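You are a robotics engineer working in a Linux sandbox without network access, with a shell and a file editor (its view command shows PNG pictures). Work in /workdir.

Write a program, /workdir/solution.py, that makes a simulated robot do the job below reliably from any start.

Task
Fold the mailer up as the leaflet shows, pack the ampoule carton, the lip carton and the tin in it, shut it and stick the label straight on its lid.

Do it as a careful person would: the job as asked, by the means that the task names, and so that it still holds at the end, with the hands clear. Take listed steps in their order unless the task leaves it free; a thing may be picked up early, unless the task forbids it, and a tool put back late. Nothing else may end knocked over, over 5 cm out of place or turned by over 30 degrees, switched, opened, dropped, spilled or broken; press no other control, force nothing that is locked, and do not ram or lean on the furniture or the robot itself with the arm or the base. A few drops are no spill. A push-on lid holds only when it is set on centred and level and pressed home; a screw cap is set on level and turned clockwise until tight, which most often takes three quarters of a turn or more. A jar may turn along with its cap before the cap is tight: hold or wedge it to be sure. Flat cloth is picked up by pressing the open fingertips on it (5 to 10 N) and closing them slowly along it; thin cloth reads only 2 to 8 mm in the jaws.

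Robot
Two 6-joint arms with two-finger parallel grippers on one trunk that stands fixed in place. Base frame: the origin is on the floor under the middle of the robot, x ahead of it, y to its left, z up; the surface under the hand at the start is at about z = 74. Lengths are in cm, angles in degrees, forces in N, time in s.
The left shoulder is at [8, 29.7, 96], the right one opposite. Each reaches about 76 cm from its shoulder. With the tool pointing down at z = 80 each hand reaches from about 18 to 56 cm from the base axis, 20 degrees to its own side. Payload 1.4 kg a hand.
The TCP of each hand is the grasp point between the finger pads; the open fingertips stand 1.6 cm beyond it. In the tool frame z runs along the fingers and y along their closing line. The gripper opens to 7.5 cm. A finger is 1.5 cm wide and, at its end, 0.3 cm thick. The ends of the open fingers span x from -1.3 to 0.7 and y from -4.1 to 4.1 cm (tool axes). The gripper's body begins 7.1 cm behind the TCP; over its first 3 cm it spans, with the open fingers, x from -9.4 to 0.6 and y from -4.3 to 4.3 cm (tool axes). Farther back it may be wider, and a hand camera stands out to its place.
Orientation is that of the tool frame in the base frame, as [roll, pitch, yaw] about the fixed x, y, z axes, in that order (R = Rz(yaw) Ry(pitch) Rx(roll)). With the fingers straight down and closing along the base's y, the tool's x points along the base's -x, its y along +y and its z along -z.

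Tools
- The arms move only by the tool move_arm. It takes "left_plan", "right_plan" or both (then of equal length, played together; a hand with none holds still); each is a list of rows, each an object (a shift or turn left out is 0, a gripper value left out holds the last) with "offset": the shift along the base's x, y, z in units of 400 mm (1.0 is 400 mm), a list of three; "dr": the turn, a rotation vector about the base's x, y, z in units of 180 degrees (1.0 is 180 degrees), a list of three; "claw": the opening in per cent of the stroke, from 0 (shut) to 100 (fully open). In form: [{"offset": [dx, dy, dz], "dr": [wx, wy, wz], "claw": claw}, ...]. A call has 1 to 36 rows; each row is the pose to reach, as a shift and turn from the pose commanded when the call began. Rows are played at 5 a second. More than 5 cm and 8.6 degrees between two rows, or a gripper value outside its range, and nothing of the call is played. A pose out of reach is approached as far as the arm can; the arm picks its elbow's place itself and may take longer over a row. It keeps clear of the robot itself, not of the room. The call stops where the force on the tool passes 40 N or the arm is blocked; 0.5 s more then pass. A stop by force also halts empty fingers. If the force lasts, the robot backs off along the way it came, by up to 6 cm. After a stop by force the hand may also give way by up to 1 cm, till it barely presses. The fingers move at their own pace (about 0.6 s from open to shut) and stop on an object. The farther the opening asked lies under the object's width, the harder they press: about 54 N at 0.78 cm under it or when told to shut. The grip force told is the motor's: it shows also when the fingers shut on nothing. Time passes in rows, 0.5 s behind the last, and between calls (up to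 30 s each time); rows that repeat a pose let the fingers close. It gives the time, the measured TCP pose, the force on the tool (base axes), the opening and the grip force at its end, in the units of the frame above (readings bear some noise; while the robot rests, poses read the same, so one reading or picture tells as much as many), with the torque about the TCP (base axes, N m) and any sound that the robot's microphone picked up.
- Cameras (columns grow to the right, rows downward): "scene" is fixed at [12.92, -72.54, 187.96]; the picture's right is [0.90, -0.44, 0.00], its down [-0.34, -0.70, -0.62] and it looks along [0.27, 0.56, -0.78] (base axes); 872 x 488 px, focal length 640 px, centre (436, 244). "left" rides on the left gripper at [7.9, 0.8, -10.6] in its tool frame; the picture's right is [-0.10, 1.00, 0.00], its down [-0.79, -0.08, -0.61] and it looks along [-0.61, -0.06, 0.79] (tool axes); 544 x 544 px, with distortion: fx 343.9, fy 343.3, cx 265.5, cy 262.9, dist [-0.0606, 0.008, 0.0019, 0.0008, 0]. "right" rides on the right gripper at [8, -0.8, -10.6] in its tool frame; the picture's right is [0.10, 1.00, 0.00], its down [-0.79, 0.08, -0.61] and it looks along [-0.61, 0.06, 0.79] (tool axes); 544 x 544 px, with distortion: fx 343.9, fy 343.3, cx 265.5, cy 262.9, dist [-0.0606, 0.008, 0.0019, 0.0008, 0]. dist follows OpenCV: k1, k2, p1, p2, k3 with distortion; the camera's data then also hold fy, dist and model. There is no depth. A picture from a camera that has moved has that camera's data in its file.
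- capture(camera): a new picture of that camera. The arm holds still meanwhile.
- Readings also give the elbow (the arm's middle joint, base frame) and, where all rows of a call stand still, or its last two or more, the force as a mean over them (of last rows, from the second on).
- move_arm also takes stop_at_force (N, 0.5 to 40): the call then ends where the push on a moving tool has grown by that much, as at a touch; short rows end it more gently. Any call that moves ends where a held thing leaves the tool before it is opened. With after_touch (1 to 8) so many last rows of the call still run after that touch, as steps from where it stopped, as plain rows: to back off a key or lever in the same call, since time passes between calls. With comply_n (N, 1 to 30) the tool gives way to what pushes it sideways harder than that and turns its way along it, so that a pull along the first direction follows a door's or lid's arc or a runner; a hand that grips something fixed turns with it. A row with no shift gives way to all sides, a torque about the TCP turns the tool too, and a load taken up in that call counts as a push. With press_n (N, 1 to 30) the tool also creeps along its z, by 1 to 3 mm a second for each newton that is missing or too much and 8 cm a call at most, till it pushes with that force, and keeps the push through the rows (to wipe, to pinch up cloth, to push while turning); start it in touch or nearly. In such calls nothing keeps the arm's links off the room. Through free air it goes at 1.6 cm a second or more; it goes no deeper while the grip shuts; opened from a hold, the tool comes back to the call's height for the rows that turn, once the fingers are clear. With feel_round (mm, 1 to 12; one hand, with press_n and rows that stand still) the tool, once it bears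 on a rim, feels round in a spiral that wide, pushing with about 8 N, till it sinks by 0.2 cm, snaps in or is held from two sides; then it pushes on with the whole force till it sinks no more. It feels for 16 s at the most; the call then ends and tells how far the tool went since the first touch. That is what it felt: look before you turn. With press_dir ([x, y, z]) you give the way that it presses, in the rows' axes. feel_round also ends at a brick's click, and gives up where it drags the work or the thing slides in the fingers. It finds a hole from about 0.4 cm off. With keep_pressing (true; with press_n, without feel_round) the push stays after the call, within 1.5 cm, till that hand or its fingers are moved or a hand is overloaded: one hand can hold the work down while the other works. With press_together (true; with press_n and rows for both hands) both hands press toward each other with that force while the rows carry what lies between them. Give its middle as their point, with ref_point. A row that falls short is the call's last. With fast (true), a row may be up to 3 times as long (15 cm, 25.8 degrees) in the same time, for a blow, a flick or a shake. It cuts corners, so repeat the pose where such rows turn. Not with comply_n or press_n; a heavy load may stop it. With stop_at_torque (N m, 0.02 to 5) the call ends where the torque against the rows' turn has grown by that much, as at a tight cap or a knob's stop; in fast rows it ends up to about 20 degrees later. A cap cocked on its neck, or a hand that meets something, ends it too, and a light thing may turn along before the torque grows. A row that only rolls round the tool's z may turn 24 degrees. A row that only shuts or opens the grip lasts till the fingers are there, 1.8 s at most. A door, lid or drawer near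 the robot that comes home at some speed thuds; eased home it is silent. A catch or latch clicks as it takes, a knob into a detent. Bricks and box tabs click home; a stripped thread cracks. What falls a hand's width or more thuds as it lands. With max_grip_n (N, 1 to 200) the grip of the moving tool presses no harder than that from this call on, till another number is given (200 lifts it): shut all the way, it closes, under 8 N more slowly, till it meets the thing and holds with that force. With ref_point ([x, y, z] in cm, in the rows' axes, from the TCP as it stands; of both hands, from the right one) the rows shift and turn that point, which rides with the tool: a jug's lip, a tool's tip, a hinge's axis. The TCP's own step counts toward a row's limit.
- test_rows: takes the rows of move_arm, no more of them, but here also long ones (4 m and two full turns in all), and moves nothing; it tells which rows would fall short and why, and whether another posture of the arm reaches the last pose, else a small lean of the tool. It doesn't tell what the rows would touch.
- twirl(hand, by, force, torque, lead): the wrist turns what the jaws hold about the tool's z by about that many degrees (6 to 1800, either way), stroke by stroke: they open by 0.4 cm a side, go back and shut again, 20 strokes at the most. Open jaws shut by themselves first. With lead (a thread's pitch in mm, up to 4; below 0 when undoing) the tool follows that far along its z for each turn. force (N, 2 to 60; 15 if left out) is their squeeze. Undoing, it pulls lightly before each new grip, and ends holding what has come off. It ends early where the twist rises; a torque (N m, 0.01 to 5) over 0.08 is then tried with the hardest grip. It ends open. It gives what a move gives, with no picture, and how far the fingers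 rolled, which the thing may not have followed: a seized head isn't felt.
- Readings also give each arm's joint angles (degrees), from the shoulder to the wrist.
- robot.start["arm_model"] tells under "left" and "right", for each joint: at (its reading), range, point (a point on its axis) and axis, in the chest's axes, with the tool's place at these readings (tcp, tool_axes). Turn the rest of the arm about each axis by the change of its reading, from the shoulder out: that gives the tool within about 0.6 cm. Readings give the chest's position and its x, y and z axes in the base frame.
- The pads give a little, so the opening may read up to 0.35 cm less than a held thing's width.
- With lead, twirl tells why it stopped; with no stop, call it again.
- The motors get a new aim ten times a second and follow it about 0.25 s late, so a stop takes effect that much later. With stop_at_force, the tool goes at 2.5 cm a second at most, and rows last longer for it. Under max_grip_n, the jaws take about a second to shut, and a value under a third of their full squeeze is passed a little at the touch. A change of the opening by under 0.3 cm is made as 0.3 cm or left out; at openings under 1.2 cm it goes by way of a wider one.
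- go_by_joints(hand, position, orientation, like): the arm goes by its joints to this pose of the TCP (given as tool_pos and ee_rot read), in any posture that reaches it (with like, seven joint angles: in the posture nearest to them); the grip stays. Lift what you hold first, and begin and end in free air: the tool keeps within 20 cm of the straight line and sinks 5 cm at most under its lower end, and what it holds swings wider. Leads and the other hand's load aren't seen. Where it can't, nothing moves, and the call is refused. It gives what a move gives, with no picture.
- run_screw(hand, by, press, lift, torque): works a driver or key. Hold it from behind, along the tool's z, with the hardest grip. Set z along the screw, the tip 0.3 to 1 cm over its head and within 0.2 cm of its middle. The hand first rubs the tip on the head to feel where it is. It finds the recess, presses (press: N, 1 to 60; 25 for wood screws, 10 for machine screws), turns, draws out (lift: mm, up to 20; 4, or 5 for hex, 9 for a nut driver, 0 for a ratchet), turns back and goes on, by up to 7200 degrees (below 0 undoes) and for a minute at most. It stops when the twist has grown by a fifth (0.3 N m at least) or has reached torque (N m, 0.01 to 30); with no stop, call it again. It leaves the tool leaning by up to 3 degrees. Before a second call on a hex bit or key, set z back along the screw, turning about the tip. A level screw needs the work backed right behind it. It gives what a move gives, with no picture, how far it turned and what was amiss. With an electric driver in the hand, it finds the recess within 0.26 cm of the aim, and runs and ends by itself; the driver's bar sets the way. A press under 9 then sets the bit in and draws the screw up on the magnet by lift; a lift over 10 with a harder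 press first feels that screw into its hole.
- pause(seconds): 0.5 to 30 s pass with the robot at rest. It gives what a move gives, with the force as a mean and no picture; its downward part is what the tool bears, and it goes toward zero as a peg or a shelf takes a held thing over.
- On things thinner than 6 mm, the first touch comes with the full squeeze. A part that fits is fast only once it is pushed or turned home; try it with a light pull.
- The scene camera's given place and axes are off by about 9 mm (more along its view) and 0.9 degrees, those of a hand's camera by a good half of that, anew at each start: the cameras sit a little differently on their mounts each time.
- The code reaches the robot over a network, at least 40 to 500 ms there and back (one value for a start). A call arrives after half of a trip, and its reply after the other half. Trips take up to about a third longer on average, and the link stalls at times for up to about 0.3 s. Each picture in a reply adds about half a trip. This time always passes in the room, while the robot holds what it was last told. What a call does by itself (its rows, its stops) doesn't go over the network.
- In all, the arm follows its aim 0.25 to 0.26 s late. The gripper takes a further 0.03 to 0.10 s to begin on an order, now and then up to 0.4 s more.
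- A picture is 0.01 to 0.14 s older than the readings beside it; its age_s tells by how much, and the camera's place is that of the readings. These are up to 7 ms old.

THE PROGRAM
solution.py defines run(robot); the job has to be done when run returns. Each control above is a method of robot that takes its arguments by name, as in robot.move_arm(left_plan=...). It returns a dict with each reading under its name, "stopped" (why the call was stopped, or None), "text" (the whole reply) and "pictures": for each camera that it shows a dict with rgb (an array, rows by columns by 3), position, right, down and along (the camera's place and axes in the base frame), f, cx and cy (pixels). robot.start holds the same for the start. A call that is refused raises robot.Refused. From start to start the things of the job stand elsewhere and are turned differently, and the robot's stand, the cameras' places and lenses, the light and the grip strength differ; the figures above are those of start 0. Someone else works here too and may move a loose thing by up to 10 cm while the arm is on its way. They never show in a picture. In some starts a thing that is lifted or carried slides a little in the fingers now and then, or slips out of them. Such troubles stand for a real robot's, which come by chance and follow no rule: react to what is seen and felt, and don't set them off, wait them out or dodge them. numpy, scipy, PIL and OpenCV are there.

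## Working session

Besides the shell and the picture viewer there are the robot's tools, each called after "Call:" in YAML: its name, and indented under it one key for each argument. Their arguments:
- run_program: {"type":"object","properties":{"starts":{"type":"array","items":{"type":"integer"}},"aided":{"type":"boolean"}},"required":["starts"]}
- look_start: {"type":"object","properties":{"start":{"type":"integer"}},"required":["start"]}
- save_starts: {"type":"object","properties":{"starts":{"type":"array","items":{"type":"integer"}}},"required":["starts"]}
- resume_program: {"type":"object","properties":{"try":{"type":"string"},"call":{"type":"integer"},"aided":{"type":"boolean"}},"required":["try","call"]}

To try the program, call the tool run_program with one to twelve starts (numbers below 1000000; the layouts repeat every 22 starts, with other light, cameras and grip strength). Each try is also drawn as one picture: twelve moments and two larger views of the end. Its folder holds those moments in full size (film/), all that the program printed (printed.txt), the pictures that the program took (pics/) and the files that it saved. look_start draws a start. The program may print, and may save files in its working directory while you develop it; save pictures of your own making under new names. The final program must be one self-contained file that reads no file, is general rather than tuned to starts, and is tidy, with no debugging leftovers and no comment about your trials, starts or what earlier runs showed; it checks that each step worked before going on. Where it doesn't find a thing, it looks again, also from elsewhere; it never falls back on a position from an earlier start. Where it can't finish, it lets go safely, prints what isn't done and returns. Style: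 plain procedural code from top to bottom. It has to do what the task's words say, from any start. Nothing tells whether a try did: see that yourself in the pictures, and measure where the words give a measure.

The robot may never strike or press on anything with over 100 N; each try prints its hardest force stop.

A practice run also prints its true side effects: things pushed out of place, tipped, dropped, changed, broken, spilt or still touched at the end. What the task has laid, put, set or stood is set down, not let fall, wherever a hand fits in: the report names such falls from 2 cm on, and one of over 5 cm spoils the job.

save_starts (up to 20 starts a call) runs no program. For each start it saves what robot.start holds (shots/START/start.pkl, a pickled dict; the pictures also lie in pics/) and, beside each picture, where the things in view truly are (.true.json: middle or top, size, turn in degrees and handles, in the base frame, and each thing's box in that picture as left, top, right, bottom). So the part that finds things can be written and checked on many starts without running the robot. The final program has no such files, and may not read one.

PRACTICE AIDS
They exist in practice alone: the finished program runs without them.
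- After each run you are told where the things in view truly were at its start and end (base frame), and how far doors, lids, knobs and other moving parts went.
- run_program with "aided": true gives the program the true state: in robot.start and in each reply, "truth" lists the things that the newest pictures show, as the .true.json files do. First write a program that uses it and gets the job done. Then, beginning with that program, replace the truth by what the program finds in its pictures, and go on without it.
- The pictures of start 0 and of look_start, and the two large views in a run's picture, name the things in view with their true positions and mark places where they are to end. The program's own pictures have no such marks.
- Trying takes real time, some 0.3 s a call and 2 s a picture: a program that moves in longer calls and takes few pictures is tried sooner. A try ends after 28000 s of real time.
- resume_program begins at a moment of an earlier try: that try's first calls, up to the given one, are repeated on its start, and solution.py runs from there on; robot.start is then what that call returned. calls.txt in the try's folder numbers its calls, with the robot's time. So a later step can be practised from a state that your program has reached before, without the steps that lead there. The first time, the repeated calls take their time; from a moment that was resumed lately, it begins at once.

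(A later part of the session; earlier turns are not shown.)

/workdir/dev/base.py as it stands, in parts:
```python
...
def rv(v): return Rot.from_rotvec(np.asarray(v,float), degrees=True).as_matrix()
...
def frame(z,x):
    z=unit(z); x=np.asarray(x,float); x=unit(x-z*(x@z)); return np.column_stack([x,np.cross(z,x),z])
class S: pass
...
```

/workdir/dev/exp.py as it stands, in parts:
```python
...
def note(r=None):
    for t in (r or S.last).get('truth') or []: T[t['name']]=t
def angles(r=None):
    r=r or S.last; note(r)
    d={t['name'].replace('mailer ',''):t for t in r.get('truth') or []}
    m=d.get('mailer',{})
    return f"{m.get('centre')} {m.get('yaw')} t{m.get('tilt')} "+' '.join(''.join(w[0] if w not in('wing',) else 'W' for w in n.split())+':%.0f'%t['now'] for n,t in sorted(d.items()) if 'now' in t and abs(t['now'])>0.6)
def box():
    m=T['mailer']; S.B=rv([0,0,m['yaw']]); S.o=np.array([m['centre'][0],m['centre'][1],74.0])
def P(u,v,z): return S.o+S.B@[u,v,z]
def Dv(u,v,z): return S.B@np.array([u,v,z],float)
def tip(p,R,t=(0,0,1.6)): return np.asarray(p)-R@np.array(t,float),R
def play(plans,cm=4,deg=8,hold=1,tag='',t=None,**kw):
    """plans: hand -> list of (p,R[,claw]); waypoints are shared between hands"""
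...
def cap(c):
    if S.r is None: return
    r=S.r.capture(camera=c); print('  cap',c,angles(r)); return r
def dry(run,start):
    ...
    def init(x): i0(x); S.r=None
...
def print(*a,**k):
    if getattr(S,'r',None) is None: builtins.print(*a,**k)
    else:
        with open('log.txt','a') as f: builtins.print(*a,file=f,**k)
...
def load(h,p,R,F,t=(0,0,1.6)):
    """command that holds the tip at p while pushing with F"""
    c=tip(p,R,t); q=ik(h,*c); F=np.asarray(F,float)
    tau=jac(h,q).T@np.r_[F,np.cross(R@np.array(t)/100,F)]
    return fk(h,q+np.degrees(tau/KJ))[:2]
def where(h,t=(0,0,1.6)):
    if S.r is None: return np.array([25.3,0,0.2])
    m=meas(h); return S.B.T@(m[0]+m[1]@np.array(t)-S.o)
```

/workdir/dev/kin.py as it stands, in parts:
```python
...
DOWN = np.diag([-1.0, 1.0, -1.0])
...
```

View /workdir/v/leaf.png

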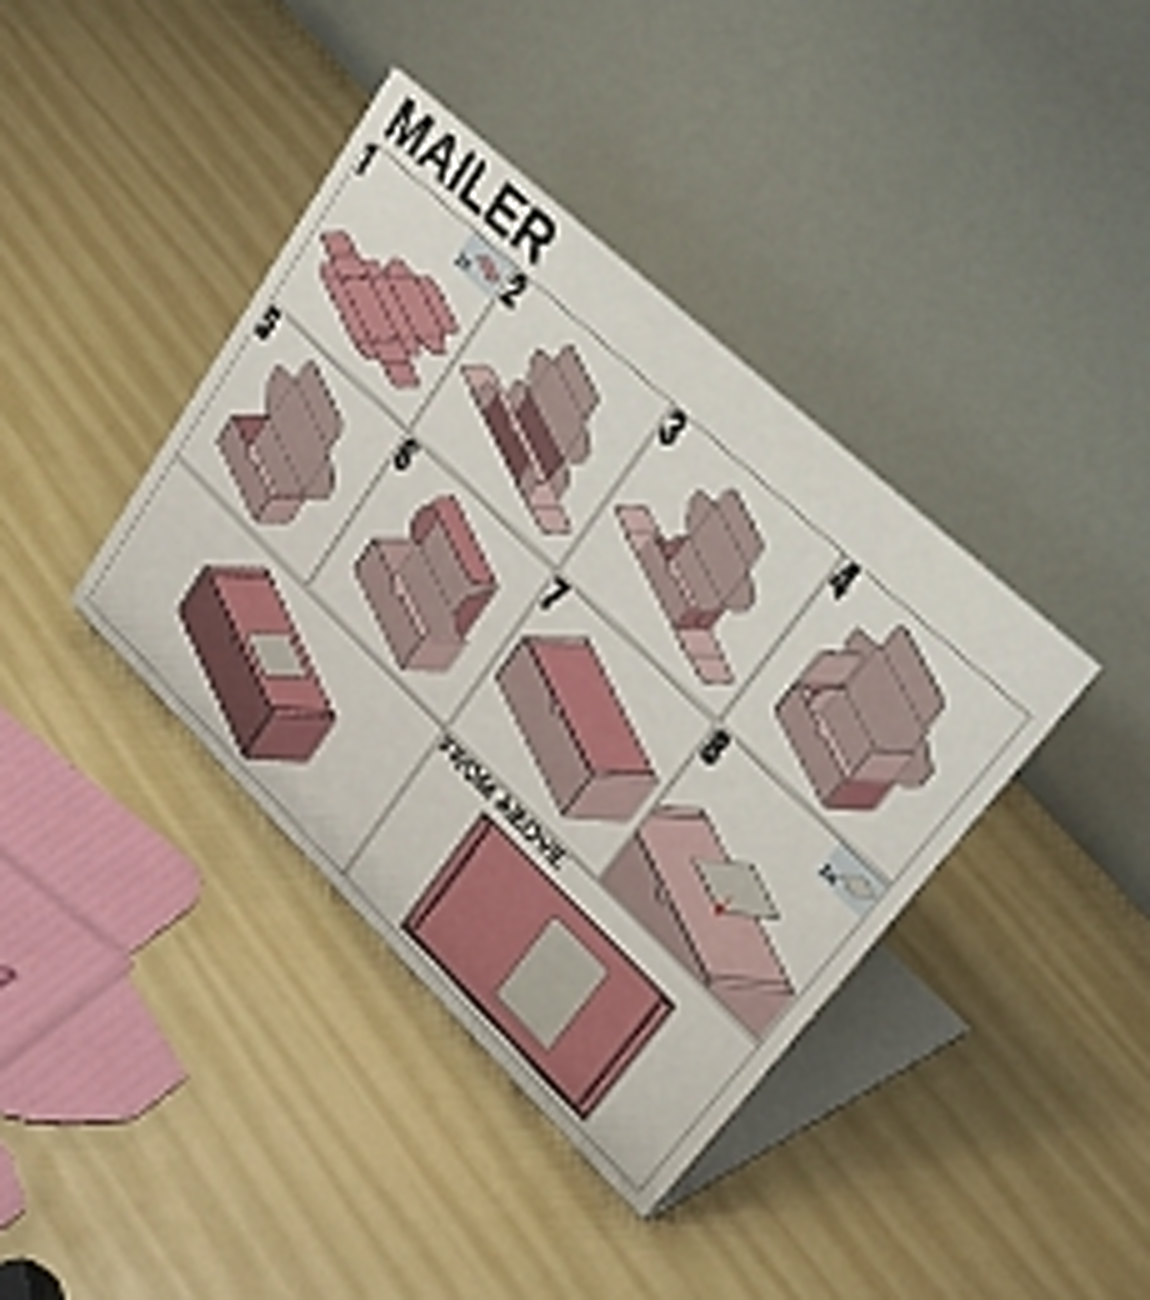

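```bash
cd /workdir && python3 - <<'E'
import json
for s in range(22):
    T={}
    for c in ('scene','left','right'):
        for t in json.load(open(f'shots/{s}/pics/000_{c}.true.json'))['things']: T[t['name']]=t
    def f(n):
        t=T.get(n)
        return '-' if t is None else '(%.0f,%.0f|%.0f)'%(t['centre'][0],t['centre'][1],t['yaw'])
    print(s,'M',f('mailer'),'tray',f('goods tray'),'amp',f('ampoule carton'),'tin',f('tin'),'lip',f('lip carton'),'label',f('label'),'feed',f('label feeder'), [ (n,T[n].get('centre'),T[n].get('yaw')) for n in T if 'leaf' in n or 'table' in n or 'sheet' in n], T.get('mailer',{}).get('size'))
E
```

```text
0 M (41,0|-74) tray (52,38|-90) amp (60,38|-88) tin (49,38|-90) lip (42,38|-88) label (51,-33|-111) feed (55,-35|-111) [] [20.6, 11.3, 0.3]
1 M (41,-4|-99) tray (47,28|-90) amp (54,28|-88) tin (44,28|-90) lip (36,28|-88) label (47,-43|-90) feed (51,-43|-90) [] [20.6, 11.3, 0.3]
2 M (34,-6|-92) tray - amp (50,28|-88) tin (39,28|-90) lip (32,28|-88) label (42,-43|-69) feed - [] [20.6, 11.3, 0.3]
3 M (33,-4|-97) tray (39,31|90) amp (32,31|92) tin (42,31|90) lip (50,31|92) label (42,-40|-84) feed - [] [20.6, 11.3, 0.3]
4 M (38,6|-65) tray (47,39|-92) amp (55,39|-90) tin (44,39|-92) lip (37,39|-90) label (47,-34|-70) feed (51,-33|-70) [] [20.6, 11.3, 0.3]
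5 M (44,-6|-65) tray (52,29|-90) amp (59,29|-88) tin (48,29|-90) lip (41,29|-88) label (51,-43|-88) feed (56,-43|-88) [] [20.6, 11.3, 0.3]
6 M (49,-19|-46) tray - amp (66,19|-81) tin (56,17|-83) lip (48,16|-81) label (57,-50|-88) feed - [] [20.6, 11.3, 0.3]
7 M (46,6|-103) tray (52,38|-90) amp (60,38|-88) tin (49,38|-90) lip (42,38|-88) label (51,-35|-87) feed (56,-35|-87) [] [20.6, 11.3, 0.3]
8 M (35,1|-107) tray (42,38|-85) amp (50,39|-83) tin (39,38|-85) lip (32,37|-83) label (41,-33|-70) feed - [] [20.6, 11.3, 0.3]
9 M (33,1|-99) tray - amp (49,32|-93) tin (38,33|-95) lip (31,34|-93) label (42,-36|-92) feed - [] [20.6, 11.3, 0.3]
10 M (42,10|138) tray (42,43|-87) amp (50,44|-85) tin (39,43|-87) lip (32,43|-85) label (42,-28|-81) feed (46,-27|-81) [] [20.6, 11.3, 0.3]
11 M (48,4|141) tray (41,38|147) amp (37,32|149) tin (43,41|147) lip (47,47|149) label (47,-34|-83) feed (52,-34|-83) [] [20.6, 11.3, 0.3]
12 M (48,4|-51) tray - amp (58,39|-93) tin (48,40|-95) lip (40,41|-93) label (56,-29|-79) feed - [] [20.6, 11.3, 0.3]
13 M (39,-7|-85) tray - amp (54,29|-88) tin (43,29|-90) lip (36,29|-88) label (46,-43|-93) feed - [] [20.6, 11.3, 0.3]
14 M (35,-8|-114) tray (42,24|-90) amp (50,24|-88) tin (39,24|-90) lip (32,24|-88) label (42,-47|-100) feed - [] [20.6, 11.3, 0.3]
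15 M (39,-1|-144) tray (42,34|-90) amp (50,34|-88) tin (39,34|-90) lip (32,34|-88) label (41,-38|-79) feed (45,-37|-79) [] [20.6, 11.3, 0.3]
16 M (41,-0|-86) tray (45,34|88) amp (38,34|90) tin (48,34|88) lip (56,33|90) label (46,-34|-93) feed (50,-34|-93) [] [20.6, 11.3, 0.3]
17 M (39,-10|-70) tray - amp (56,29|-85) tin (45,29|-87) lip (38,28|-85) label (47,-44|-115) feed - [] [20.6, 11.3, 0.3]
18 M (38,7|-58) tray (44,40|98) amp (36,39|100) tin (47,40|98) lip (54,41|100) label (47,-36|-71) feed (51,-35|-71) [] [20.6, 11.3, 0.3]
19 M (39,6|-109) tray - amp (54,42|-68) tin (43,38|-70) lip (36,36|-68) label (46,-36|-87) feed - [] [20.6, 11.3, 0.3]
20 M (48,1|9) tray (47,44|-90) amp (54,44|-88) tin (44,44|-90) lip (36,44|-88) label (46,-29|-95) feed - [] [20.6, 11.3, 0.3]
21 M (47,2|-95) tray - amp (64,38|-88) tin (54,38|-90) lip (46,38|-88) label (57,-32|-93) feed - [] [20.6, 11.3, 0.3]
```

```bash
cd /workdir && cat dev/base.py dev/kin.py dev/exp.py > solution.py; cat >> solution.py <<'E'
def run(robot):
    init(robot); note(); box()
    Rh=rv([0,0,-50])@DOWN; h='right'
    def Rt(th): return frame(Dv(-np.sin(np.radians(th)),0,-np.cos(np.radians(th))),Dv(0,-1,0))
    def lift(ue,v,hinge,tilt,F=8,top=60):
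        Rl=Rt(tilt); s=np.sign(Rl[:,1]@Dv(1,0,0)); t=(0,-s*0.3,1.6); L=ue-hinge
        play({h:[tip(P(ue+2,v,10),Rl,t)+(0,),tip(P(ue+0.8,v,3),Rl,t)]},tag='over',t=t)
        cap(h)
        play({h:[tip(P(ue+0.8,v,0.3),Rl,t),load(h,P(ue+0.8,v,0.0),Rl,[0,0,-6],t)]},tag='touch',hold=2,t=t,cm=0.6)
        z0=where(h,t)[2]
        play({h:[load(h,P(ue+0.8,v,z0),Rl,[0,0,-3],t),load(h,P(ue,v,z0),Rl,Dv(-4,0,-3),t),load(h,P(ue-0.4,v,z0),Rl,Dv(-F-2,0,-3),t)]},tag='push',hold=2,t=t,cm=0.4)
        e=where(h,t)[0]
        for a in range(0,top+1,10):
            c,sn=np.cos(np.radians(a)),np.sin(np.radians(a))
            play({h:[load(h,P(e-L+L*c,v,z0+L*sn+0.4),Rl,Dv(-F*c,0,-F*sn),t)]},tag='lift%d'%a,hold=1,t=t,cm=0.4)
        play({h:[tip(P(e-L+(L+1.5)*c,v,z0+(L+1.5)*sn),Rl,t),tip(P(ue+2,v,8),Rl,t)]},tag='release',t=t,cm=0.7)
        return t
    play({'left':[tip(P(-8,-8.5,14),Rh)+(0,),tip(P(-6,-8.5,2.5),Rh)]},tag='over')
    play({'left':[tip(P(-6,-8.5,0.7),Rh),load('left',P(-6,-8.5,0.7),Rh,[0,0,-18])]},tag='hold',cm=0.6)
    t=lift(15,-8.5,10,0)
    cap(h)
    play({h:[tip(P(17,-8.5,0.6),Rt(25),t)]},tag='down',t=t,cm=1)
    for u,z in ((12,1.5),(10,2.5),(8,3),(6.5,2),(6.5,1)):
        play({h:[tip(P(u,-8.5,z),Rt(25),t)]},tag='fold',t=t,cm=1,hold=2)
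        play({h:[tip(P(10,-8.5,3),Rt(25),t),tip(P(15,-8.5,2),Rt(25),t)] if u<10 else [tip(P(15,-8.5,1.5),Rt(25),t)]},tag='release',t=t,cm=1.5,hold=2)
    if S.r: S.last=robot.pause(seconds=20); print('later',angles())
    cap(h)
    play({h:[tip(P(20,-8.5,10),Rt(0),t)]},tag='away',t=t)
    play({'left':[tip(P(-6,-8.5,3),Rh),tip(P(-6,0,3),Rh)]},tag='over',cm=1)
    play({'left':[tip(P(-6,0,0.7),Rh),load('left',P(-6,0,0.7),Rh,[0,0,-18])]},tag='hold',cm=0.6)
    t=lift(24.4,0,17.8,0)
    cap(h); cap('left')
if __name__=='__main__': dry(run,1)
E
python3 solution.py
```

```text
dry ok
```

Call:
run_program:
  starts: [1]
  aided: true

```text
start 1: the program ran to its end; ended at 108 s after 45 calls; force stops 0; side effects: gift is still touched; picture: runs/015_start1/film.png
truly, at the start (base frame, cm): mailer middle [40.7, -3.7, 74.1], turned -99.0 degrees; ampoule carton middle [54.5, 28.5, 75.2], turned -88.0 degrees; mailer inside top [41.1, -3.8, 74.3], turned -99.0 degrees; lip carton middle [36.5, 28.5, 75.2], turned -88.0 degrees; tin middle [43.8, 28.5, 75.2], turned -90.0 degrees; label middle [47.0, -42.6, 81.5], turned -90.0 degrees; label feeder middle [51.3, -42.6, 77.7], turned -90.0 degrees; mailer right inner wall middle [37.5, -24.7, 74.1], turned to 0.0 degrees (shut 90.0, open 0.0); mailer right wall top middle [38.1, -21.0, 74.1], turned to 0.0 degrees (shut 90.0, open 0.0); goods tray middle [47.0, 28.5, 74.6], turned -90.0 degrees; mailer right outer wall middle [38.7, -17.3, 74.1], turned to -0.0 degrees (shut 90.0, open 0.0); mailer right front ear middle [30.0, -14.8, 74.1], turned to -0.0 degrees (shut 90.0, open 0.0); mailer right back ear middle [47.6, -17.4, 74.1], turned to 0.0 degrees (shut 90.0, open 0.0); mailer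 left inner wall middle [43.9, 17.2, 74.1], turned to 0.0 degrees (shut 90.0, open 0.0); mailer left front ear middle [33.8, 10.0, 74.1], turned to -0.0 degrees (shut 90.0, open 0.0); mailer left wall top middle [43.4, 13.6, 74.1], turned to 0.0 degrees (shut 90.0, open 0.0)
truly, at the end (base frame, cm): mailer middle [40.3, -1.8, 74.1], turned -103.0 degrees; ampoule carton middle [54.8, 29.2, 75.2], turned -90.0 degrees; mailer inside top [40.7, -1.9, 74.3], turned -103.0 degrees; lip carton middle [36.9, 29.7, 75.2], turned -90.0 degrees; tin middle [44.2, 29.5, 75.2], turned -92.0 degrees; label middle [47.0, -42.6, 81.5], turned -90.0 degrees; mailer left outer wall middle [43.5, 11.5, 74.2], turned to 0.2 degrees (shut 90.0, open 0.0); mailer back wall middle [49.1, -3.9, 74.1], turned to 0.0 degrees (shut 90.0, open 0.0); mailer front wall middle [31.5, 0.3, 74.1], turned to 0.0 degrees (shut 90.0, open 0.0); mailer right inner wall middle [35.4, -22.4, 74.5], turned to 7.5 degrees (shut 90.0, open 0.0); mailer left back ear middle [51.9, 8.3, 74.2], turned to 0.0 degrees (shut 90.0, open 0.0); mailer left front ear middle [34.6, 12.4, 74.2], turned to 0.1 degrees (shut 90.0, open 0.0); mailer left wall top middle [44.4, 15.2, 74.2], turned to 0.2 degrees (shut 90.0, open 0.0); mailer right wall top middle [36.3, -18.8, 74.2], turned to -1.6 degrees (shut 90.0, open 0.0); mailer left inner wall middle [45.2, 18.7, 74.2], turned to 0.1 degrees (shut 90.0, open 0.0); mailer right outer wall middle [37.1, -15.2, 74.2], turned to 0.2 degrees (shut 90.0, open 0.0)
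truly, parts that move: mailer right inner wall turns from 90 (shut) to 0 (open) degrees: 0 at the start, 0 to 27.5 on the way, 7.5 at the end; mailer right wall top turns from 90 (shut) to 0 (open) degrees: 0 at the start, -1.6 to 14.9 on the way, -1.6 at the end; mailer right outer wall turns from 90 (shut) to 0 (open) degrees: -0 at the start, -0 to 0.2 on the way, 0.2 at the end; mailer right front ear turns from 90 (shut) to 0 (open) degrees: -0 at the start, -0 to 43.3 on the way, 11.1 at the end; mailer right back ear turns from 90 (shut) to 0 (open) degrees: 0 at the start, 0 to 0.1 on the way, 0.1 at the end; mailer left inner wall turns from 90 (shut) to 0 (open) degrees: 0 at the start, 0 to 0.1 on the way, 0.1 at the end; mailer left front ear turns from 90 (shut) to 0 (open) degrees: -0 at the start, -0 to 0.1 on the way, 0.1 at the end; mailer left wall top turns from 90 (shut) to 0 (open) degrees: 0 at the start, 0 to 0.2 on the way, 0.2 at the end
```

```bash
cd /workdir && d=$(ls -d runs/* | tail -1); echo $d; cat $d/log.txt
```

```text
runs/015_start1
over l tip [-5.59 -8.41  3.06] err [0.41 0.09 0.56] F [0.12 0.53 1.8 ] gap 0.0 | [40.7, -3.7, 74.1] -99.0 t0 
hold l tip [-5.87 -8.62  0.28] err [0.83 1.09 3.4 ] F [ 0.11 -0.69 15.6 ] gap 0.0 | [40.7, -3.7, 74.1] -99.0 t0 
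over r tip [15.8  -8.17  3.67] err [0.   0.33 0.67] F [-0.58  1.12  0.1 ] gap 0.0 | [40.7, -3.7, 74.2] -99.0 t0 
  cap right [40.7, -3.7, 74.2] -99.0 t0 
touch r tip [15.95 -8.3  -0.11] err [-0.22  0.29  0.56] F [ 2.19 -1.07  5.4 ] gap 0.0 | [40.7, -3.7, 74.2] -99.0 t0 
push r tip [14.26 -8.21 -0.02] err [ 5.39 -1.93 -0.87] F [10.16 -1.53  2.7 ] gap 0.0 | [40.8, -3.5, 74.2] -99.0 t0 
lift0 r tip [14.25 -8.22  0.13] err [ 4.76 -1.55 -1.15] F [ 9.24 -0.16 -0.4 ] gap 0.0 | [40.8, -3.5, 74.2] -99.0 t0 rfe:1
lift10 r tip [14.18 -8.24  0.47] err [ 4.59 -1.49 -1.47] F [ 9.28  1.47 -3.3 ] gap 0.0 | [40.8, -3.5, 74.2] -99.0 t0 rfe:4
lift20 r tip [14.06 -8.27  1.17] err [ 4.39 -1.4  -1.36] F [ 9.61 -0.6  -2.  ] gap 0.0 | [40.8, -3.5, 74.2] -99.0 t0 rfe:12
lift30 r tip [13.84 -8.26  1.9 ] err [ 4.11 -1.23 -1.15] F [ 7.08  0.72 -4.  ] gap 0.0 | [40.8, -3.5, 74.2] -99.0 t0 rfe:21
lift40 r tip [13.53 -8.29  2.58] err [ 3.77 -1.06 -0.89] F [ 6.95  0.9  -0.5 ] gap 0.0 | [40.8, -3.5, 74.2] -99.0 t0 rfe:29
lift50 r tip [13.31 -8.32  3.02] err [ 3.52 -0.85 -0.76] F [ 3.11  2.72 -2.1 ] gap 0.0 | [40.8, -3.5, 74.2] -99.0 t0 rfe:34
lift60 r tip [12.82 -8.34  3.65] err [ 3.   -0.61 -0.34] F [ 7.37 -1.16  1.2 ] gap 0.0 | [40.8, -3.5, 74.2] -99.0 t0 rfe:43
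release r tip [16.74 -8.24  7.78] err [-0.26  0.26 -0.22] F [-2.53  1.93 -0.9 ] gap 0.0 | [40.8, -3.5, 74.2] -99.0 t0 rfe:17
  cap right [40.8, -3.5, 74.2] -99.0 t0 rfe:17
down r tip [16.95 -8.3   0.68] err [-0.05  0.2   0.08] F [-1.15 -2.31  2.3 ] gap 0.0 | [40.8, -3.5, 74.2] -99.0 t0 rfe:17
fold r tip [14.21 -8.79  0.81] err [ 2.21 -0.29 -0.69] F [ 7.51 -0.73  0.9 ] gap 0.0 | [40.8, -3.5, 74.2] -99.0 t0 rfe:14
release r tip [15.06 -8.44  1.18] err [ 0.06  0.06 -0.32] F [-0.91  1.88 -2.1 ] gap 0.0 | [40.8, -3.5, 74.2] -99.0 t0 rfe:16
fold r tip [13.63 -9.24  0.96] err [ 3.63 -0.74 -1.54] F [ 9.62  1.93 -1.3 ] gap 0.0 | [40.6, -3.1, 74.2] -100.0 t0 rfe:13
release r tip [15.08 -8.64  1.25] err [ 0.08 -0.14 -0.25] F [-1.79  2.35 -1.8 ] gap 0.0 | [40.6, -3.1, 74.2] -100.0 t0 rfe:17
fold r tip [12.65 -9.88  1.37] err [ 4.65 -1.38 -1.63] F [12.1  -2.23  3.1 ] gap 0.0 | [40.5, -2.5, 74.2] -102.0 t0 rfe:16
release r tip [15.06 -8.62  1.65] err [ 0.06 -0.12 -0.35] F [-1.79  2.35 -1.1 ] gap 0.0 | [40.5, -2.5, 74.2] -102.0 t0 rfe:19
fold r tip [11.81 -9.65  0.2 ] err [ 5.31 -1.15 -1.8 ] F [12.9  -2.82  3.2 ] gap 0.0 | [40.4, -1.8, 74.2] -104.0 t0 
release r tip [15.01 -8.61  1.67] err [ 0.01 -0.11 -0.33] F [-1.45  2.1  -1.4 ] gap 0.0 | [40.4, -1.8, 74.2] -104.0 t0 rfe:15
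fold r tip [ 6.72 -8.77  1.16] err [ 0.22 -0.27  0.16] F [ 1.99 -1.71  2.3 ] gap 0.0 | [40.4, -1.8, 74.2] -104.0 t0 rfe:11
release r tip [14.79 -8.32  1.76] err [-0.21  0.18 -0.24] F [-2.31  1.15 -1.7 ] gap 0.0 | [40.4, -1.8, 74.2] -104.0 t0 rfe:11
later [40.4, -1.8, 74.2] -104.0 t0 rfe:11
  cap right [40.4, -1.8, 74.2] -104.0 t0 rfe:11
away r tip [20.1  -8.84  9.75] err [ 0.1  -0.34 -0.25] F [ 0.2   0.64 -2.2 ] gap 0.0 | [40.4, -1.8, 74.2] -104.0 t0 rfe:11
over l tip [-5.93  0.06  3.31] err [0.07 0.06 0.31] F [-3.7  -6.05  1.3 ] gap 0.0 | [40.3, -1.9, 74.2] -103.0 t0 rfe:11
hold l tip [-5.91 -0.19  0.23] err [0.8  1.59 4.86] F [ 2.89  3.49 16.9 ] gap 0.0 | [40.3, -1.9, 74.1] -103.0 t0 rfe:11
over r tip [24.96  0.26  3.7 ] err [-0.24  0.26  0.7 ] F [0.56 0.29 1.4 ] gap 0.0 | [40.3, -1.9, 74.1] -103.0 t0 
  cap right [40.3, -1.9, 74.1] -103.0 t0 
touch r tip [25.09  0.34 -0.15] err [-0.26  0.58  0.72] F [ 0.09 -0.59  5.4 ] gap 0.0 | [40.3, -1.9, 74.1] -103.0 t0 
push r tip [22.63  0.33 -0.09] err [ 3.44 -0.34 -0.16] F [ 8.7  -3.18  2.5 ] gap 0.0 | [40.3, -1.9, 74.1] -103.0 t0 
lift0 r tip [22.55  0.35  0.23] err [ 3.93 -0.42 -0.56] F [ 7.83  0.43 -0.3 ] gap 0.0 | [40.3, -1.9, 74.1] -103.0 t0 riw:1 rwt:1
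lift10 r tip [22.5   0.35  0.59] err [ 3.87 -0.34 -1.11] F [ 9.26  0.35 -3.1 ] gap 0.0 | [40.3, -1.9, 74.1] -103.0 t0 riw:2 rwt:2
lift20 r tip [22.33  0.35  1.63] err [ 3.77 -0.27 -0.93] F [ 7.41  1.17 -0.8 ] gap 0.0 | [40.3, -1.9, 74.1] -103.0 t0 riw:7 rwt:6
lift30 r tip [22.04  0.35  2.59] err [ 3.65 -0.2  -0.75] F [ 8.04  0.36 -1.1 ] gap 0.0 | [40.3, -1.8, 74.1] -103.0 t0 riw:11 rwt:11
lift40 r tip [21.67  0.36  3.4 ] err [ 3.51 -0.11 -0.62] F [ 7.57  1.4  -1.2 ] gap 0.0 | [40.3, -1.8, 74.1] -103.0 t0 riw:14 rwt:14
lift50 r tip [21.17  0.42  4.23] err [ 3.3   0.05 -0.34] F [ 6.05 -0.46  1.  ] gap 0.0 | [40.3, -1.8, 74.1] -103.0 t0 riw:22 rwt:15
lift60 r tip [20.71  0.41  4.79] err [ 3.17  0.15 -0.2 ] F [7.83 0.43 1.5 ] gap 0.0 | [40.3, -1.8, 74.1] -103.0 t0 riw:28 rwt:15
release r tip [26.26  0.25  7.64] err [-0.14  0.25 -0.36] F [-1.97  4.14 -1.1 ] gap 0.0 | [40.3, -1.8, 74.1] -103.0 t0 riw:8 rwt:-2
  cap right [40.3, -1.8, 74.1] -103.0 t0 riw:8 rwt:-2
  cap left [40.3, -1.8, 74.1] -103.0 t0 riw:8 rwt:-2
```

```bash
cd /workdir
cat > dev/e_lift.py <<'E'
def Rt(th): return frame(Dv(-np.sin(np.radians(th)),0,-np.cos(np.radians(th))),Dv(0,-1,0))
def lift(h,ue,v,hinge,tilt,F=8,top=60,dirn=None):
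    Rl=Rt(tilt); s=np.sign(Rl[:,1]@Dv(1,0,0)); t=(0,-s*0.3,1.6); L=ue-hinge
    play({h:[tip(P(ue+2,v,10),Rl,t)+(0,),tip(P(ue+0.8,v,3),Rl,t)]},tag='over',t=t)
    cap(h)
    play({h:[tip(P(ue+0.8,v,0.3),Rl,t),load(h,P(ue+0.8,v,0.0),Rl,[0,0,-6],t)]},tag='touch',hold=2,t=t,cm=0.6)
    z0=where(h,t)[2]
    play({h:[load(h,P(ue+0.8,v,z0),Rl,[0,0,-3],t),load(h,P(ue,v,z0),Rl,Dv(-4,0,-3),t),load(h,P(ue-0.4,v,z0),Rl,Dv(-F-1,0,-3),t)]},tag='push',hold=2,t=t,cm=0.4)
    e=where(h,t)[0]; W=[]
    for a in range(0,top+1,10):
        c,sn=np.cos(np.radians(a)),np.sin(np.radians(a))
        W.append(load(h,P(e-L+L*c,v,z0+L*sn+0.4),Rl,Dv(-F*c,0,-F*sn),t))
    play({h:W},tag='lift%d'%a,hold=1,t=t,cm=0.4)
    play({h:[tip(P(e-L+(L+1.5)*c,v,z0+(L+1.5)*sn),Rl,t),tip(P(ue+2,v,8),Rl,t)]},tag='release',t=t,cm=0.7)
    return t
E
cat dev/base.py dev/kin.py dev/exp.py dev/e_lift.py > solution.py; cat >> solution.py <<'E'
def run(robot):
    init(robot); note(); box()
    Rh=rv([0,0,-50])@DOWN; h='right'
    play({'left':[tip(P(-8,-8.5,14),Rh)+(0,),tip(P(-6,-8.5,2.5),Rh)]},tag='over')
    play({'left':[tip(P(-6,-8.5,0.7),Rh),load('left',P(-6,-8.5,0.7),Rh,[0,0,-18])]},tag='hold',cm=0.6)
    t=lift(h,15,-8.5,10,0,top=70)
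    play({h:[tip(P(18,-8.5,3),Rt(45),t),tip(P(17,-8.5,0.5),Rt(45),t)]},tag='down',t=t,cm=2)
    def at(a,r=3.5): a=np.radians(a); return tip(P(10+r*np.cos(a)+0.2*np.sin(a),-8.5,r*np.sin(a)+0.3),Rt(45),t)
    play({h:[tip(P(13.5,-8.5,0.6),Rt(45),t)]},tag='under',t=t,cm=1)
    for A in (60,90,120,150,180):
        play({h:[at(a) for a in range(30,A+1,15)]},tag='fold%d'%A,t=t,cm=1,hold=1)
        play({h:[at(a) for a in range(A,14,-15)]},tag='release',t=t,cm=1.5,hold=1)
    if S.r: S.last=robot.pause(seconds=30); print('later',angles())
    play({h:[at(a) for a in range(30,181,15)]},tag='fold',t=t,cm=1,hold=1)
    if S.r: S.last=robot.pause(seconds=20); print('held',angles())
    play({h:[at(a) for a in range(180,14,-15)]},tag='release',t=t,cm=1.5,hold=1)
    play({h:[at(a) for a in range(30,181,15)]+[load(h,P(8.5,-8.5,0.6),Rt(45),[0,0,-10],t)]},tag='press',t=t,cm=1,hold=3)
    play({h:[at(a) for a in range(180,14,-15)]},tag='release',t=t,cm=1.5,hold=1)
    cap(h)
if __name__=='__main__': dry(run,1)
E
python3 solution.py
```

```text
dry ok
```

Call:
run_program:
  starts: [1]
  aided: true

```text
start 1: the program ran to its end; ended at 118 s after 27 calls; force stops 0; side effects: gift front is still touched; picture: runs/016_start1/film.png
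truly, at the start (base frame, cm): mailer middle [40.7, -3.7, 74.1], turned -99.0 degrees; ampoule carton middle [54.5, 28.5, 75.2], turned -88.0 degrees; mailer inside top [41.1, -3.8, 74.3], turned -99.0 degrees; lip carton middle [36.5, 28.5, 75.2], turned -88.0 degrees; tin middle [43.8, 28.5, 75.2], turned -90.0 degrees; label middle [47.0, -42.6, 81.5], turned -90.0 degrees; label feeder middle [51.3, -42.6, 77.7], turned -90.0 degrees; mailer right inner wall middle [37.5, -24.7, 74.1], turned to 0.0 degrees (shut 90.0, open 0.0); mailer right wall top middle [38.1, -21.0, 74.1], turned to 0.0 degrees (shut 90.0, open 0.0); goods tray middle [47.0, 28.5, 74.6], turned -90.0 degrees; mailer right outer wall middle [38.7, -17.3, 74.1], turned to -0.0 degrees (shut 90.0, open 0.0); mailer right front ear middle [30.0, -14.8, 74.1], turned to -0.0 degrees (shut 90.0, open 0.0); mailer right back ear middle [47.6, -17.4, 74.1], turned to 0.0 degrees (shut 90.0, open 0.0); mailer left inner wall middle [43.9, 17.2, 74.1], turned to 0.0 degrees (shut 90.0, open 0.0); mailer left front ear middle [33.8, 10.0, 74.1], turned to -0.0 degrees (shut 90.0, open 0.0); mailer left wall top middle [43.4, 13.6, 74.1], turned to 0.0 degrees (shut 90.0, open 0.0)
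truly, at the end (base frame, cm): mailer middle [40.7, -3.6, 74.2], turned -99.0 degrees; ampoule carton middle [54.5, 28.5, 75.2], turned -88.0 degrees; lip carton middle [36.5, 28.5, 75.2], turned -88.0 degrees; tin middle [43.8, 28.5, 75.2], turned -90.0 degrees; label middle [47.0, -42.6, 81.5], turned -90.0 degrees; mailer right front ear middle [30.5, -11.5, 76.6], turned to 103.7 degrees (shut 90.0, open 0.0); mailer front wall middle [31.8, -2.2, 74.1], turned to 0.0 degrees (shut 90.0, open 0.0); mailer left front ear middle [33.8, 10.2, 74.2], turned to 0.0 degrees (shut 90.0, open 0.0); mailer right outer wall middle [38.6, -17.1, 74.2], turned to 0.0 degrees (shut 90.0, open 0.0); mailer right wall top middle [38.0, -20.8, 74.2], turned to -0.0 degrees (shut 90.0, open 0.0); mailer right inner wall middle [37.5, -24.5, 74.2], turned to -0.0 degrees (shut 90.0, open 0.0); mailer left outer wall middle [42.8, 10.0, 74.2], turned to 0.0 degrees (shut 90.0, open 0.0); mailer left wall top middle [43.4, 13.7, 74.2], turned to -0.0 degrees (shut 90.0, open 0.0); mailer left inner wall middle [44.0, 17.4, 74.2], turned to -0.0 degrees (shut 90.0, open 0.0); mailer right back ear middle [47.6, -17.3, 74.2], turned to 0.0 degrees (shut 90.0, open 0.0); mailer left back ear middle [51.5, 7.4, 74.2], turned to 0.0 degrees (shut 90.0, open 0.0)
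truly, parts that move: mailer right inner wall turns from 90 (shut) to 0 (open) degrees: 0 at the start, 0 to 0 on the way, -0 at the end; mailer right wall top turns from 90 (shut) to 0 (open) degrees: 0 at the start, 0 to 0 on the way, -0 at the end; mailer right outer wall turns from 90 (shut) to 0 (open) degrees: -0 at the start, -0 to -0 on the way, 0 at the end; mailer right front ear turns from 90 (shut) to 0 (open) degrees: -0 at the start, -0 to 172 on the way, 103.7 at the end; mailer right back ear turns from 90 (shut) to 0 (open) degrees: 0 at the start, 0 to 0 on the way, 0 at the end; mailer left inner wall turns from 90 (shut) to 0 (open) degrees: 0 at the start, 0 to 0 on the way, -0 at the end; mailer left front ear turns from 90 (shut) to 0 (open) degrees: -0 at the start, -0 to -0 on the way, 0 at the end; mailer left wall top turns from 90 (shut) to 0 (open) degrees: 0 at the start, 0 to 0 on the way, -0 at the end
```

```bash
cd /workdir && d=$(ls -d runs/* | tail -1); echo $d; cat $d/log.txt
```

```text
runs/016_start1
over l tip [-5.56 -8.4   3.07] err [0.44 0.1  0.57] F [0.02 0.51 1.8 ] gap 0.0 | [40.7, -3.7, 74.1] -99.0 t0 
hold l tip [-5.84 -8.62  0.28] err [0.87 1.08 3.4 ] F [-1.18 -2.11 15.4 ] gap 0.0 | [40.7, -3.7, 74.1] -99.0 t0 
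over r tip [15.81 -8.21  3.63] err [0.01 0.29 0.63] F [-1.01  2.57  1.5 ] gap 0.0 | [40.7, -3.7, 74.2] -99.0 t0 
  cap right [40.7, -3.7, 74.2] -99.0 t0 
touch r tip [15.94 -8.29 -0.11] err [-0.23  0.3   0.56] F [ 2.19 -1.07  5.4 ] gap 0.0 | [40.7, -3.7, 74.2] -99.0 t0 
push r tip [14.44 -8.24 -0.03] err [ 4.98 -1.76 -0.68] F [10.28  0.31  3.7 ] gap 0.0 | [40.7, -3.7, 74.2] -99.0 t0 
lift70 r tip [12.67 -8.41  3.95] err [ 2.64 -0.39 -0.16] F [5.65 0.79 1.6 ] gap 0.0 | [40.7, -3.6, 74.2] -99.0 t0 rfe:48
release r tip [17.   -8.24  7.75] err [ 0.    0.26 -0.25] F [-2.43  2.55 -2.7 ] gap 0.0 | [40.7, -3.6, 74.2] -99.0 t0 rfe:20
down r tip [17.29 -8.48  0.58] err [0.29 0.02 0.08] F [ 1.55 -2.08  2.3 ] gap 0.0 | [40.7, -3.6, 74.2] -99.0 t0 rfe:20
under r tip [13.62 -8.35  0.72] err [0.12 0.15 0.12] F [ 0.71  1.93 -1.8 ] gap 0.0 | [40.7, -3.6, 74.2] -99.0 t0 rfe:23
fold60 r tip [12.18 -8.42  2.97] err [ 0.25  0.08 -0.36] F [ 1.71  3.92 -3.9 ] gap 0.0 | [40.7, -3.6, 74.2] -99.0 t0 rfe:50
release r tip [13.55 -8.57  1.21] err [ 0.12 -0.07 -0.  ] F [-0.64 -1.72  1.7 ] gap 0.0 | [40.7, -3.6, 74.2] -99.0 t0 rfe:29
fold90 r tip [10.58 -8.87  3.23] err [ 0.38 -0.37 -0.57] F [ 2.46  1.1  -2.9 ] gap 0.0 | [40.7, -3.6, 74.2] -99.0 t0 rfe:73
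release r tip [13.41 -8.59  1.31] err [-0.02 -0.09  0.1 ] F [-1.19 -2.72  2.2 ] gap 0.0 | [40.7, -3.6, 74.2] -99.0 t0 rfe:35
fold120 r tip [ 8.93 -8.73  3.31] err [ 0.51 -0.23 -0.02] F [ 2.84 -1.98  2.4 ] gap 0.0 | [40.7, -3.6, 74.2] -99.0 t0 rfe:103
release r tip [13.52 -8.47  1.33] err [0.09 0.03 0.12] F [-0.65 -2.94  2.7 ] gap 0.0 | [40.7, -3.6, 74.2] -99.0 t0 rfe:52
fold150 r tip [ 7.24 -8.69  2.42] err [ 0.17 -0.19  0.37] F [ 2.36 -2.76  3.  ] gap 0.0 | [40.7, -3.6, 74.2] -99.0 t0 rfe:141
release r tip [13.46 -8.39  1.39] err [0.02 0.11 0.19] F [-1.13  0.12  2.1 ] gap 0.0 | [40.7, -3.6, 74.2] -99.0 t0 rfe:73
fold180 r tip [ 6.63 -8.75  1.06] err [ 0.13 -0.25  0.76] F [ 3.59 -3.48  6.2 ] gap 0.0 | [40.7, -3.6, 74.2] -99.0 t0 rfe:172
release r tip [13.37 -8.3   1.21] err [-0.06  0.2   0.01] F [-1.52 -0.65  2.1 ] gap 0.0 | [40.7, -3.6, 74.2] -99.0 t0 rfe:91
later [40.7, -3.6, 74.2] -99.0 t0 rfe:91
fold r tip [ 6.51 -8.73  1.08] err [ 0.01 -0.23  0.78] F [ 3.43 -2.49  6.6 ] gap 0.0 | [40.7, -3.6, 74.2] -99.0 t0 rfe:172
held [40.7, -3.6, 74.2] -99.0 t0 rfe:172
release r tip [13.4  -8.22  1.36] err [-0.03  0.28  0.16] F [-0.46 -0.28  2.7 ] gap 0.0 | [40.7, -3.6, 74.2] -99.0 t0 rfe:104
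press r tip [ 7.92 -8.34  0.74] err [-2.8   0.98  2.9 ] F [-2.88  0.25  6.8 ] gap 0.0 | [40.7, -3.6, 74.2] -99.0 t0 rfe:172
release r tip [13.35 -8.4   1.28] err [-0.09  0.1   0.08] F [-1.01 -0.67  1.5 ] gap 0.0 | [40.7, -3.6, 74.2] -99.0 t0 rfe:104
  cap right [40.7, -3.6, 74.2] -99.0 t0 rfe:104
```

```bash
cd /workdir
tail -4 runs/016_start1/calls.txt | cut -c1-200
cat dev/base.py dev/kin.py dev/exp.py dev/e_lift.py > solution.py; cat >> solution.py <<'E'
def run(robot):
    init(robot); note(); T['mailer']={'centre':[40.7,-3.6,74.2],'yaw':-99.0}; box(); h='right'
    R=Rt(0); s=np.sign(R[:,1]@Dv(1,0,0)); t=(0,0,1.6)
    def at(a,r=3.8): a=np.radians(a); return tip(P(10+r*np.cos(a)-0.4*np.sin(a),-8.5,r*np.sin(a)+0.2+0.3*abs(np.cos(a))),R,t)
    play({h:[tip(P(14,-8.5,8),Rt(20),t),tip(P(6,-8.5,8),R,t),at(135)]},tag='around',t=t,cm=2)
    for A in (80,60,40,20,0,0):
        play({h:[at(a) for a in range(120,A-1,-20)]},tag='back%d'%A,t=t,cm=1,hold=1)
        play({h:[at(a) for a in range(A,121,20)]},tag='release',t=t,cm=1.5,hold=1)
    play({h:[at(a) for a in range(120,-1,-20)]},tag='back',t=t,cm=1,hold=1)
    if S.r: S.last=robot.pause(seconds=20); print('held',angles())
    play({h:[at(a) for a in range(0,121,20)]},tag='release',t=t,cm=1.5,hold=1)
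    t=(0,-s*0.3,1.6)
    play({h:[tip(P(12,-8.5,8),Rt(20),t),tip(P(18,-8.5,6),Rt(45),t),tip(P(17,-8.5,0.5),Rt(45),t),tip(P(13.5,-8.5,0.6),Rt(45),t)]},tag='down',t=t,cm=1.5)
    def at(a,r=3.5): a=np.radians(a); return tip(P(10+r*np.cos(a)+0.2*np.sin(a),-8.5,r*np.sin(a)+0.3),Rt(45),t)
    for A,w in ((120,0),(120,0),(120,2),(120,5),(120,10),(120,25),(180,0),(180,3)):
        play({h:[at(a) for a in range(30,A+1,15)]},tag='fold%d'%A,t=t,cm=1,hold=1)
        if w and S.r: S.last=robot.pause(seconds=w)
        play({h:[at(a) for a in range(A,14,-15)]},tag='release after %d'%w,t=t,cm=1.5,hold=1)
E
python3 -c "import solution"
```

```text
24 109.0 s move_arm
25 113.4 s move_arm
26 117.3 s move_arm
27 117.5 s capture
```

Call:
resume_program:
  try: "runs/016_start1"
  call: 26
  aided: true

```text
start 1: the program ran to its end; ended at 268 s after 38 calls; force stops 0; side effects: gift front is still touched; picture: runs/017_start1/film.png
truly, at the start (base frame, cm): mailer middle [40.7, -3.7, 74.1], turned -99.0 degrees; ampoule carton middle [54.5, 28.5, 75.2], turned -88.0 degrees; mailer inside top [41.1, -3.8, 74.3], turned -99.0 degrees; lip carton middle [36.5, 28.5, 75.2], turned -88.0 degrees; tin middle [43.8, 28.5, 75.2], turned -90.0 degrees; label middle [47.0, -42.6, 81.5], turned -90.0 degrees; label feeder middle [51.3, -42.6, 77.7], turned -90.0 degrees; mailer right inner wall middle [37.5, -24.7, 74.1], turned to 0.0 degrees (shut 90.0, open 0.0); mailer right wall top middle [38.1, -21.0, 74.1], turned to 0.0 degrees (shut 90.0, open 0.0); goods tray middle [47.0, 28.5, 74.6], turned -90.0 degrees; mailer right outer wall middle [38.7, -17.3, 74.1], turned to -0.0 degrees (shut 90.0, open 0.0); mailer right front ear middle [30.0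, -14.8, 74.1], turned to -0.0 degrees (shut 90.0, open 0.0); mailer right back ear middle [47.6, -17.4, 74.1], turned to 0.0 degrees (shut 90.0, open 0.0); mailer left inner wall middle [43.9, 17.2, 74.1], turned to 0.0 degrees (shut 90.0, open 0.0); mailer left front ear middle [33.8, 10.0, 74.1], turned to -0.0 degrees (shut 90.0, open 0.0); mailer left wall top middle [43.4, 13.6, 74.1], turned to 0.0 degrees (shut 90.0, open 0.0)
truly, at the end (base frame, cm): mailer middle [40.7, -3.6, 74.2], turned -99.0 degrees; ampoule carton middle [54.5, 28.5, 75.2], turned -88.0 degrees; mailer inside top [41.1, -3.6, 74.3], turned -99.0 degrees; lip carton middle [36.5, 28.5, 75.2], turned -88.0 degrees; tin middle [43.8, 28.5, 75.2], turned -90.0 degrees; label middle [47.0, -42.6, 81.5], turned -90.0 degrees; mailer front wall middle [31.8, -2.2, 74.1], turned to 0.0 degrees (shut 90.0, open 0.0); mailer left front ear middle [33.8, 10.2, 74.2], turned to 0.0 degrees (shut 90.0, open 0.0); mailer right front ear middle [30.5, -11.5, 76.6], turned to 103.6 degrees (shut 90.0, open 0.0); mailer right outer wall middle [38.6, -17.1, 74.2], turned to 0.0 degrees (shut 90.0, open 0.0); mailer right wall top middle [38.0, -20.8, 74.2], turned to -0.0 degrees (shut 90.0, open 0.0); mailer left outer wall middle [42.8, 10.0, 74.2], turned to 0.0 degrees (shut 90.0, open 0.0); mailer right inner wall middle [37.5, -24.5, 74.2], turned to -0.0 degrees (shut 90.0, open 0.0); mailer left wall top middle [43.4, 13.7, 74.2], turned to -0.0 degrees (shut 90.0, open 0.0); mailer left inner wall middle [44.0, 17.4, 74.2], turned to -0.0 degrees (shut 90.0, open 0.0); mailer left back ear middle [51.5, 7.4, 74.2], turned to 0.0 degrees (shut 90.0, open 0.0)
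truly, parts that move: mailer right inner wall turns from 90 (shut) to 0 (open) degrees: 0 at the start, 0 to 0 on the way, -0 at the end; mailer right wall top turns from 90 (shut) to 0 (open) degrees: 0 at the start, 0 to 0 on the way, -0 at the end; mailer right outer wall turns from 90 (shut) to 0 (open) degrees: -0 at the start, -0 to -0 on the way, 0 at the end; mailer right front ear turns from 90 (shut) to 0 (open) degrees: -0 at the start, -0 to 172 on the way, 103.6 at the end; mailer right back ear turns from 90 (shut) to 0 (open) degrees: 0 at the start, 0 to 0 on the way, 0 at the end; mailer left inner wall turns from 90 (shut) to 0 (open) degrees: 0 at the start, 0 to 0 on the way, -0 at the end; mailer left front ear turns from 90 (shut) to 0 (open) degrees: -0 at the start, -0 to -0 on the way, 0 at the end; mailer left wall top turns from 90 (shut) to 0 (open) degrees: 0 at the start, 0 to 0 on the way, -0 at the end
```

```bash
cd /workdir && d=$(ls -d runs/* | tail -1); echo $d; sed -e 's/err \[[^]]*\] F \[[^]]*\] gap 0.0//' $d/log.txt
```

```text
runs/017_start1
around r tip [ 7.7  -8.73  8.04]  | [40.7, -3.6, 74.2] -99.0 t0 rfe:104
   TEXT ['right hand out of reach, approached as far as the arm can: row 9 (row 9: the arm would meet the other arm; short by 1.8 cm and 4.0 degrees)']
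back80 r tip [10.71 -8.54  8.56]  | [40.7, -3.6, 74.2] -99.0 t0 rfe:104
release r tip [ 8.75 -8.7   8.49]  | [40.7, -3.6, 74.2] -99.0 t0 rfe:104
back60 r tip [12.05 -8.58  8.26]  | [40.7, -3.6, 74.2] -99.0 t0 rfe:104
release r tip [ 8.58 -8.91  8.55]  | [40.7, -3.6, 74.2] -99.0 t0 rfe:104
back40 r tip [13.3  -8.61  7.43]  | [40.7, -3.6, 74.2] -99.0 t0 rfe:104
release r tip [ 8.53 -8.72  8.56]  | [40.7, -3.6, 74.2] -99.0 t0 rfe:104
back20 r tip [13.9  -8.45  6.66]  | [40.7, -3.6, 74.2] -99.0 t0 rfe:104
release r tip [ 8.55 -8.69  8.54]  | [40.7, -3.6, 74.2] -99.0 t0 rfe:104
back0 r tip [14.28 -8.35  5.65]  | [40.7, -3.6, 74.2] -99.0 t0 rfe:104
release r tip [ 8.59 -8.8   8.62]  | [40.7, -3.6, 74.2] -99.0 t0 rfe:104
back0 r tip [14.4  -8.35  5.67]  | [40.7, -3.6, 74.2] -99.0 t0 rfe:104
release r tip [ 8.61 -8.54  8.56]  | [40.7, -3.6, 74.2] -99.0 t0 rfe:104
back r tip [14.28 -8.29  5.67]  | [40.7, -3.6, 74.2] -99.0 t0 rfe:104
held [40.7, -3.6, 74.2] -99.0 t0 rfe:104
release r tip [ 8.45 -8.57  8.57]  | [40.7, -3.6, 74.2] -99.0 t0 rfe:104
down r tip [14.35 -8.41  5.39]  | [40.7, -3.6, 74.2] -99.0 t0 rfe:104
fold120 r tip [ 9.05 -8.43  8.62]  | [40.7, -3.6, 74.2] -99.0 t0 rfe:104
release after 0 r tip [14.15 -8.54  6.1 ]  | [40.7, -3.6, 74.2] -99.0 t0 rfe:104
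fold120 r tip [ 9.13 -8.38  8.69]  | [40.7, -3.6, 74.2] -99.0 t0 rfe:104
release after 0 r tip [14.21 -8.51  5.98]  | [40.7, -3.6, 74.2] -99.0 t0 rfe:104
fold120 r tip [ 9.03 -8.38  8.63]  | [40.7, -3.6, 74.2] -99.0 t0 rfe:104
release after 2 r tip [14.25 -8.54  6.19]  | [40.7, -3.6, 74.2] -99.0 t0 rfe:104
fold120 r tip [ 9.19 -8.45  8.75]  | [40.7, -3.6, 74.2] -99.0 t0 rfe:104
release after 5 r tip [14.24 -8.66  6.2 ]  | [40.7, -3.6, 74.2] -99.0 t0 rfe:104
fold120 r tip [ 9.2  -8.45  8.48]  | [40.7, -3.6, 74.2] -99.0 t0 rfe:104
release after 10 r tip [14.19 -8.58  6.13]  | [40.7, -3.6, 74.2] -99.0 t0 rfe:104
fold120 r tip [ 9.01 -8.33  8.67]  | [40.7, -3.6, 74.2] -99.0 t0 rfe:104
release after 25 r tip [14.02 -8.45  6.22]  | [40.7, -3.6, 74.2] -99.0 t0 rfe:104
fold180 r tip [ 7.08 -8.36  5.59]  | [40.7, -3.6, 74.2] -99.0 t0 rfe:104
release after 0 r tip [14.15 -8.71  6.17]  | [40.7, -3.6, 74.2] -99.0 t0 rfe:104
fold180 r tip [ 7.35 -8.28  5.79]  | [40.7, -3.6, 74.2] -99.0 t0 rfe:104
release after 3 r tip [14.11 -8.57  6.17]  | [40.7, -3.6, 74.2] -99.0 t0 rfe:104
```

```bash
cd /workdir && python3 - <<'E'
s=open('solution.py').read()
s=s.replace("    R=Rt(0); s=np.sign","""    Rh=frame(Dv(np.sin(np.radians(25)),0,-np.cos(np.radians(25))),Dv(0,-1,0))
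    S.cmd['left']=load('left',P(-6,-8.5,0.7),rv([0,0,-50])@DOWN,[0,0,-18])
    play({'left':[tip(P(-6,-8.5,3),rv([0,0,-50])@DOWN),tip(P(-8.5,-8.5,3),Rh),tip(P(-8.5,-8.5,0.7),Rh),load('left',P(-8.5,-8.5,0.5),Rh,[0,0,-10])]},tag='hold',cm=1)
    R=Rt(0); s=np.sign""")
open('solution.py','w').write(s)
E
python3 -c "import solution"
```

```text
(no output)
```

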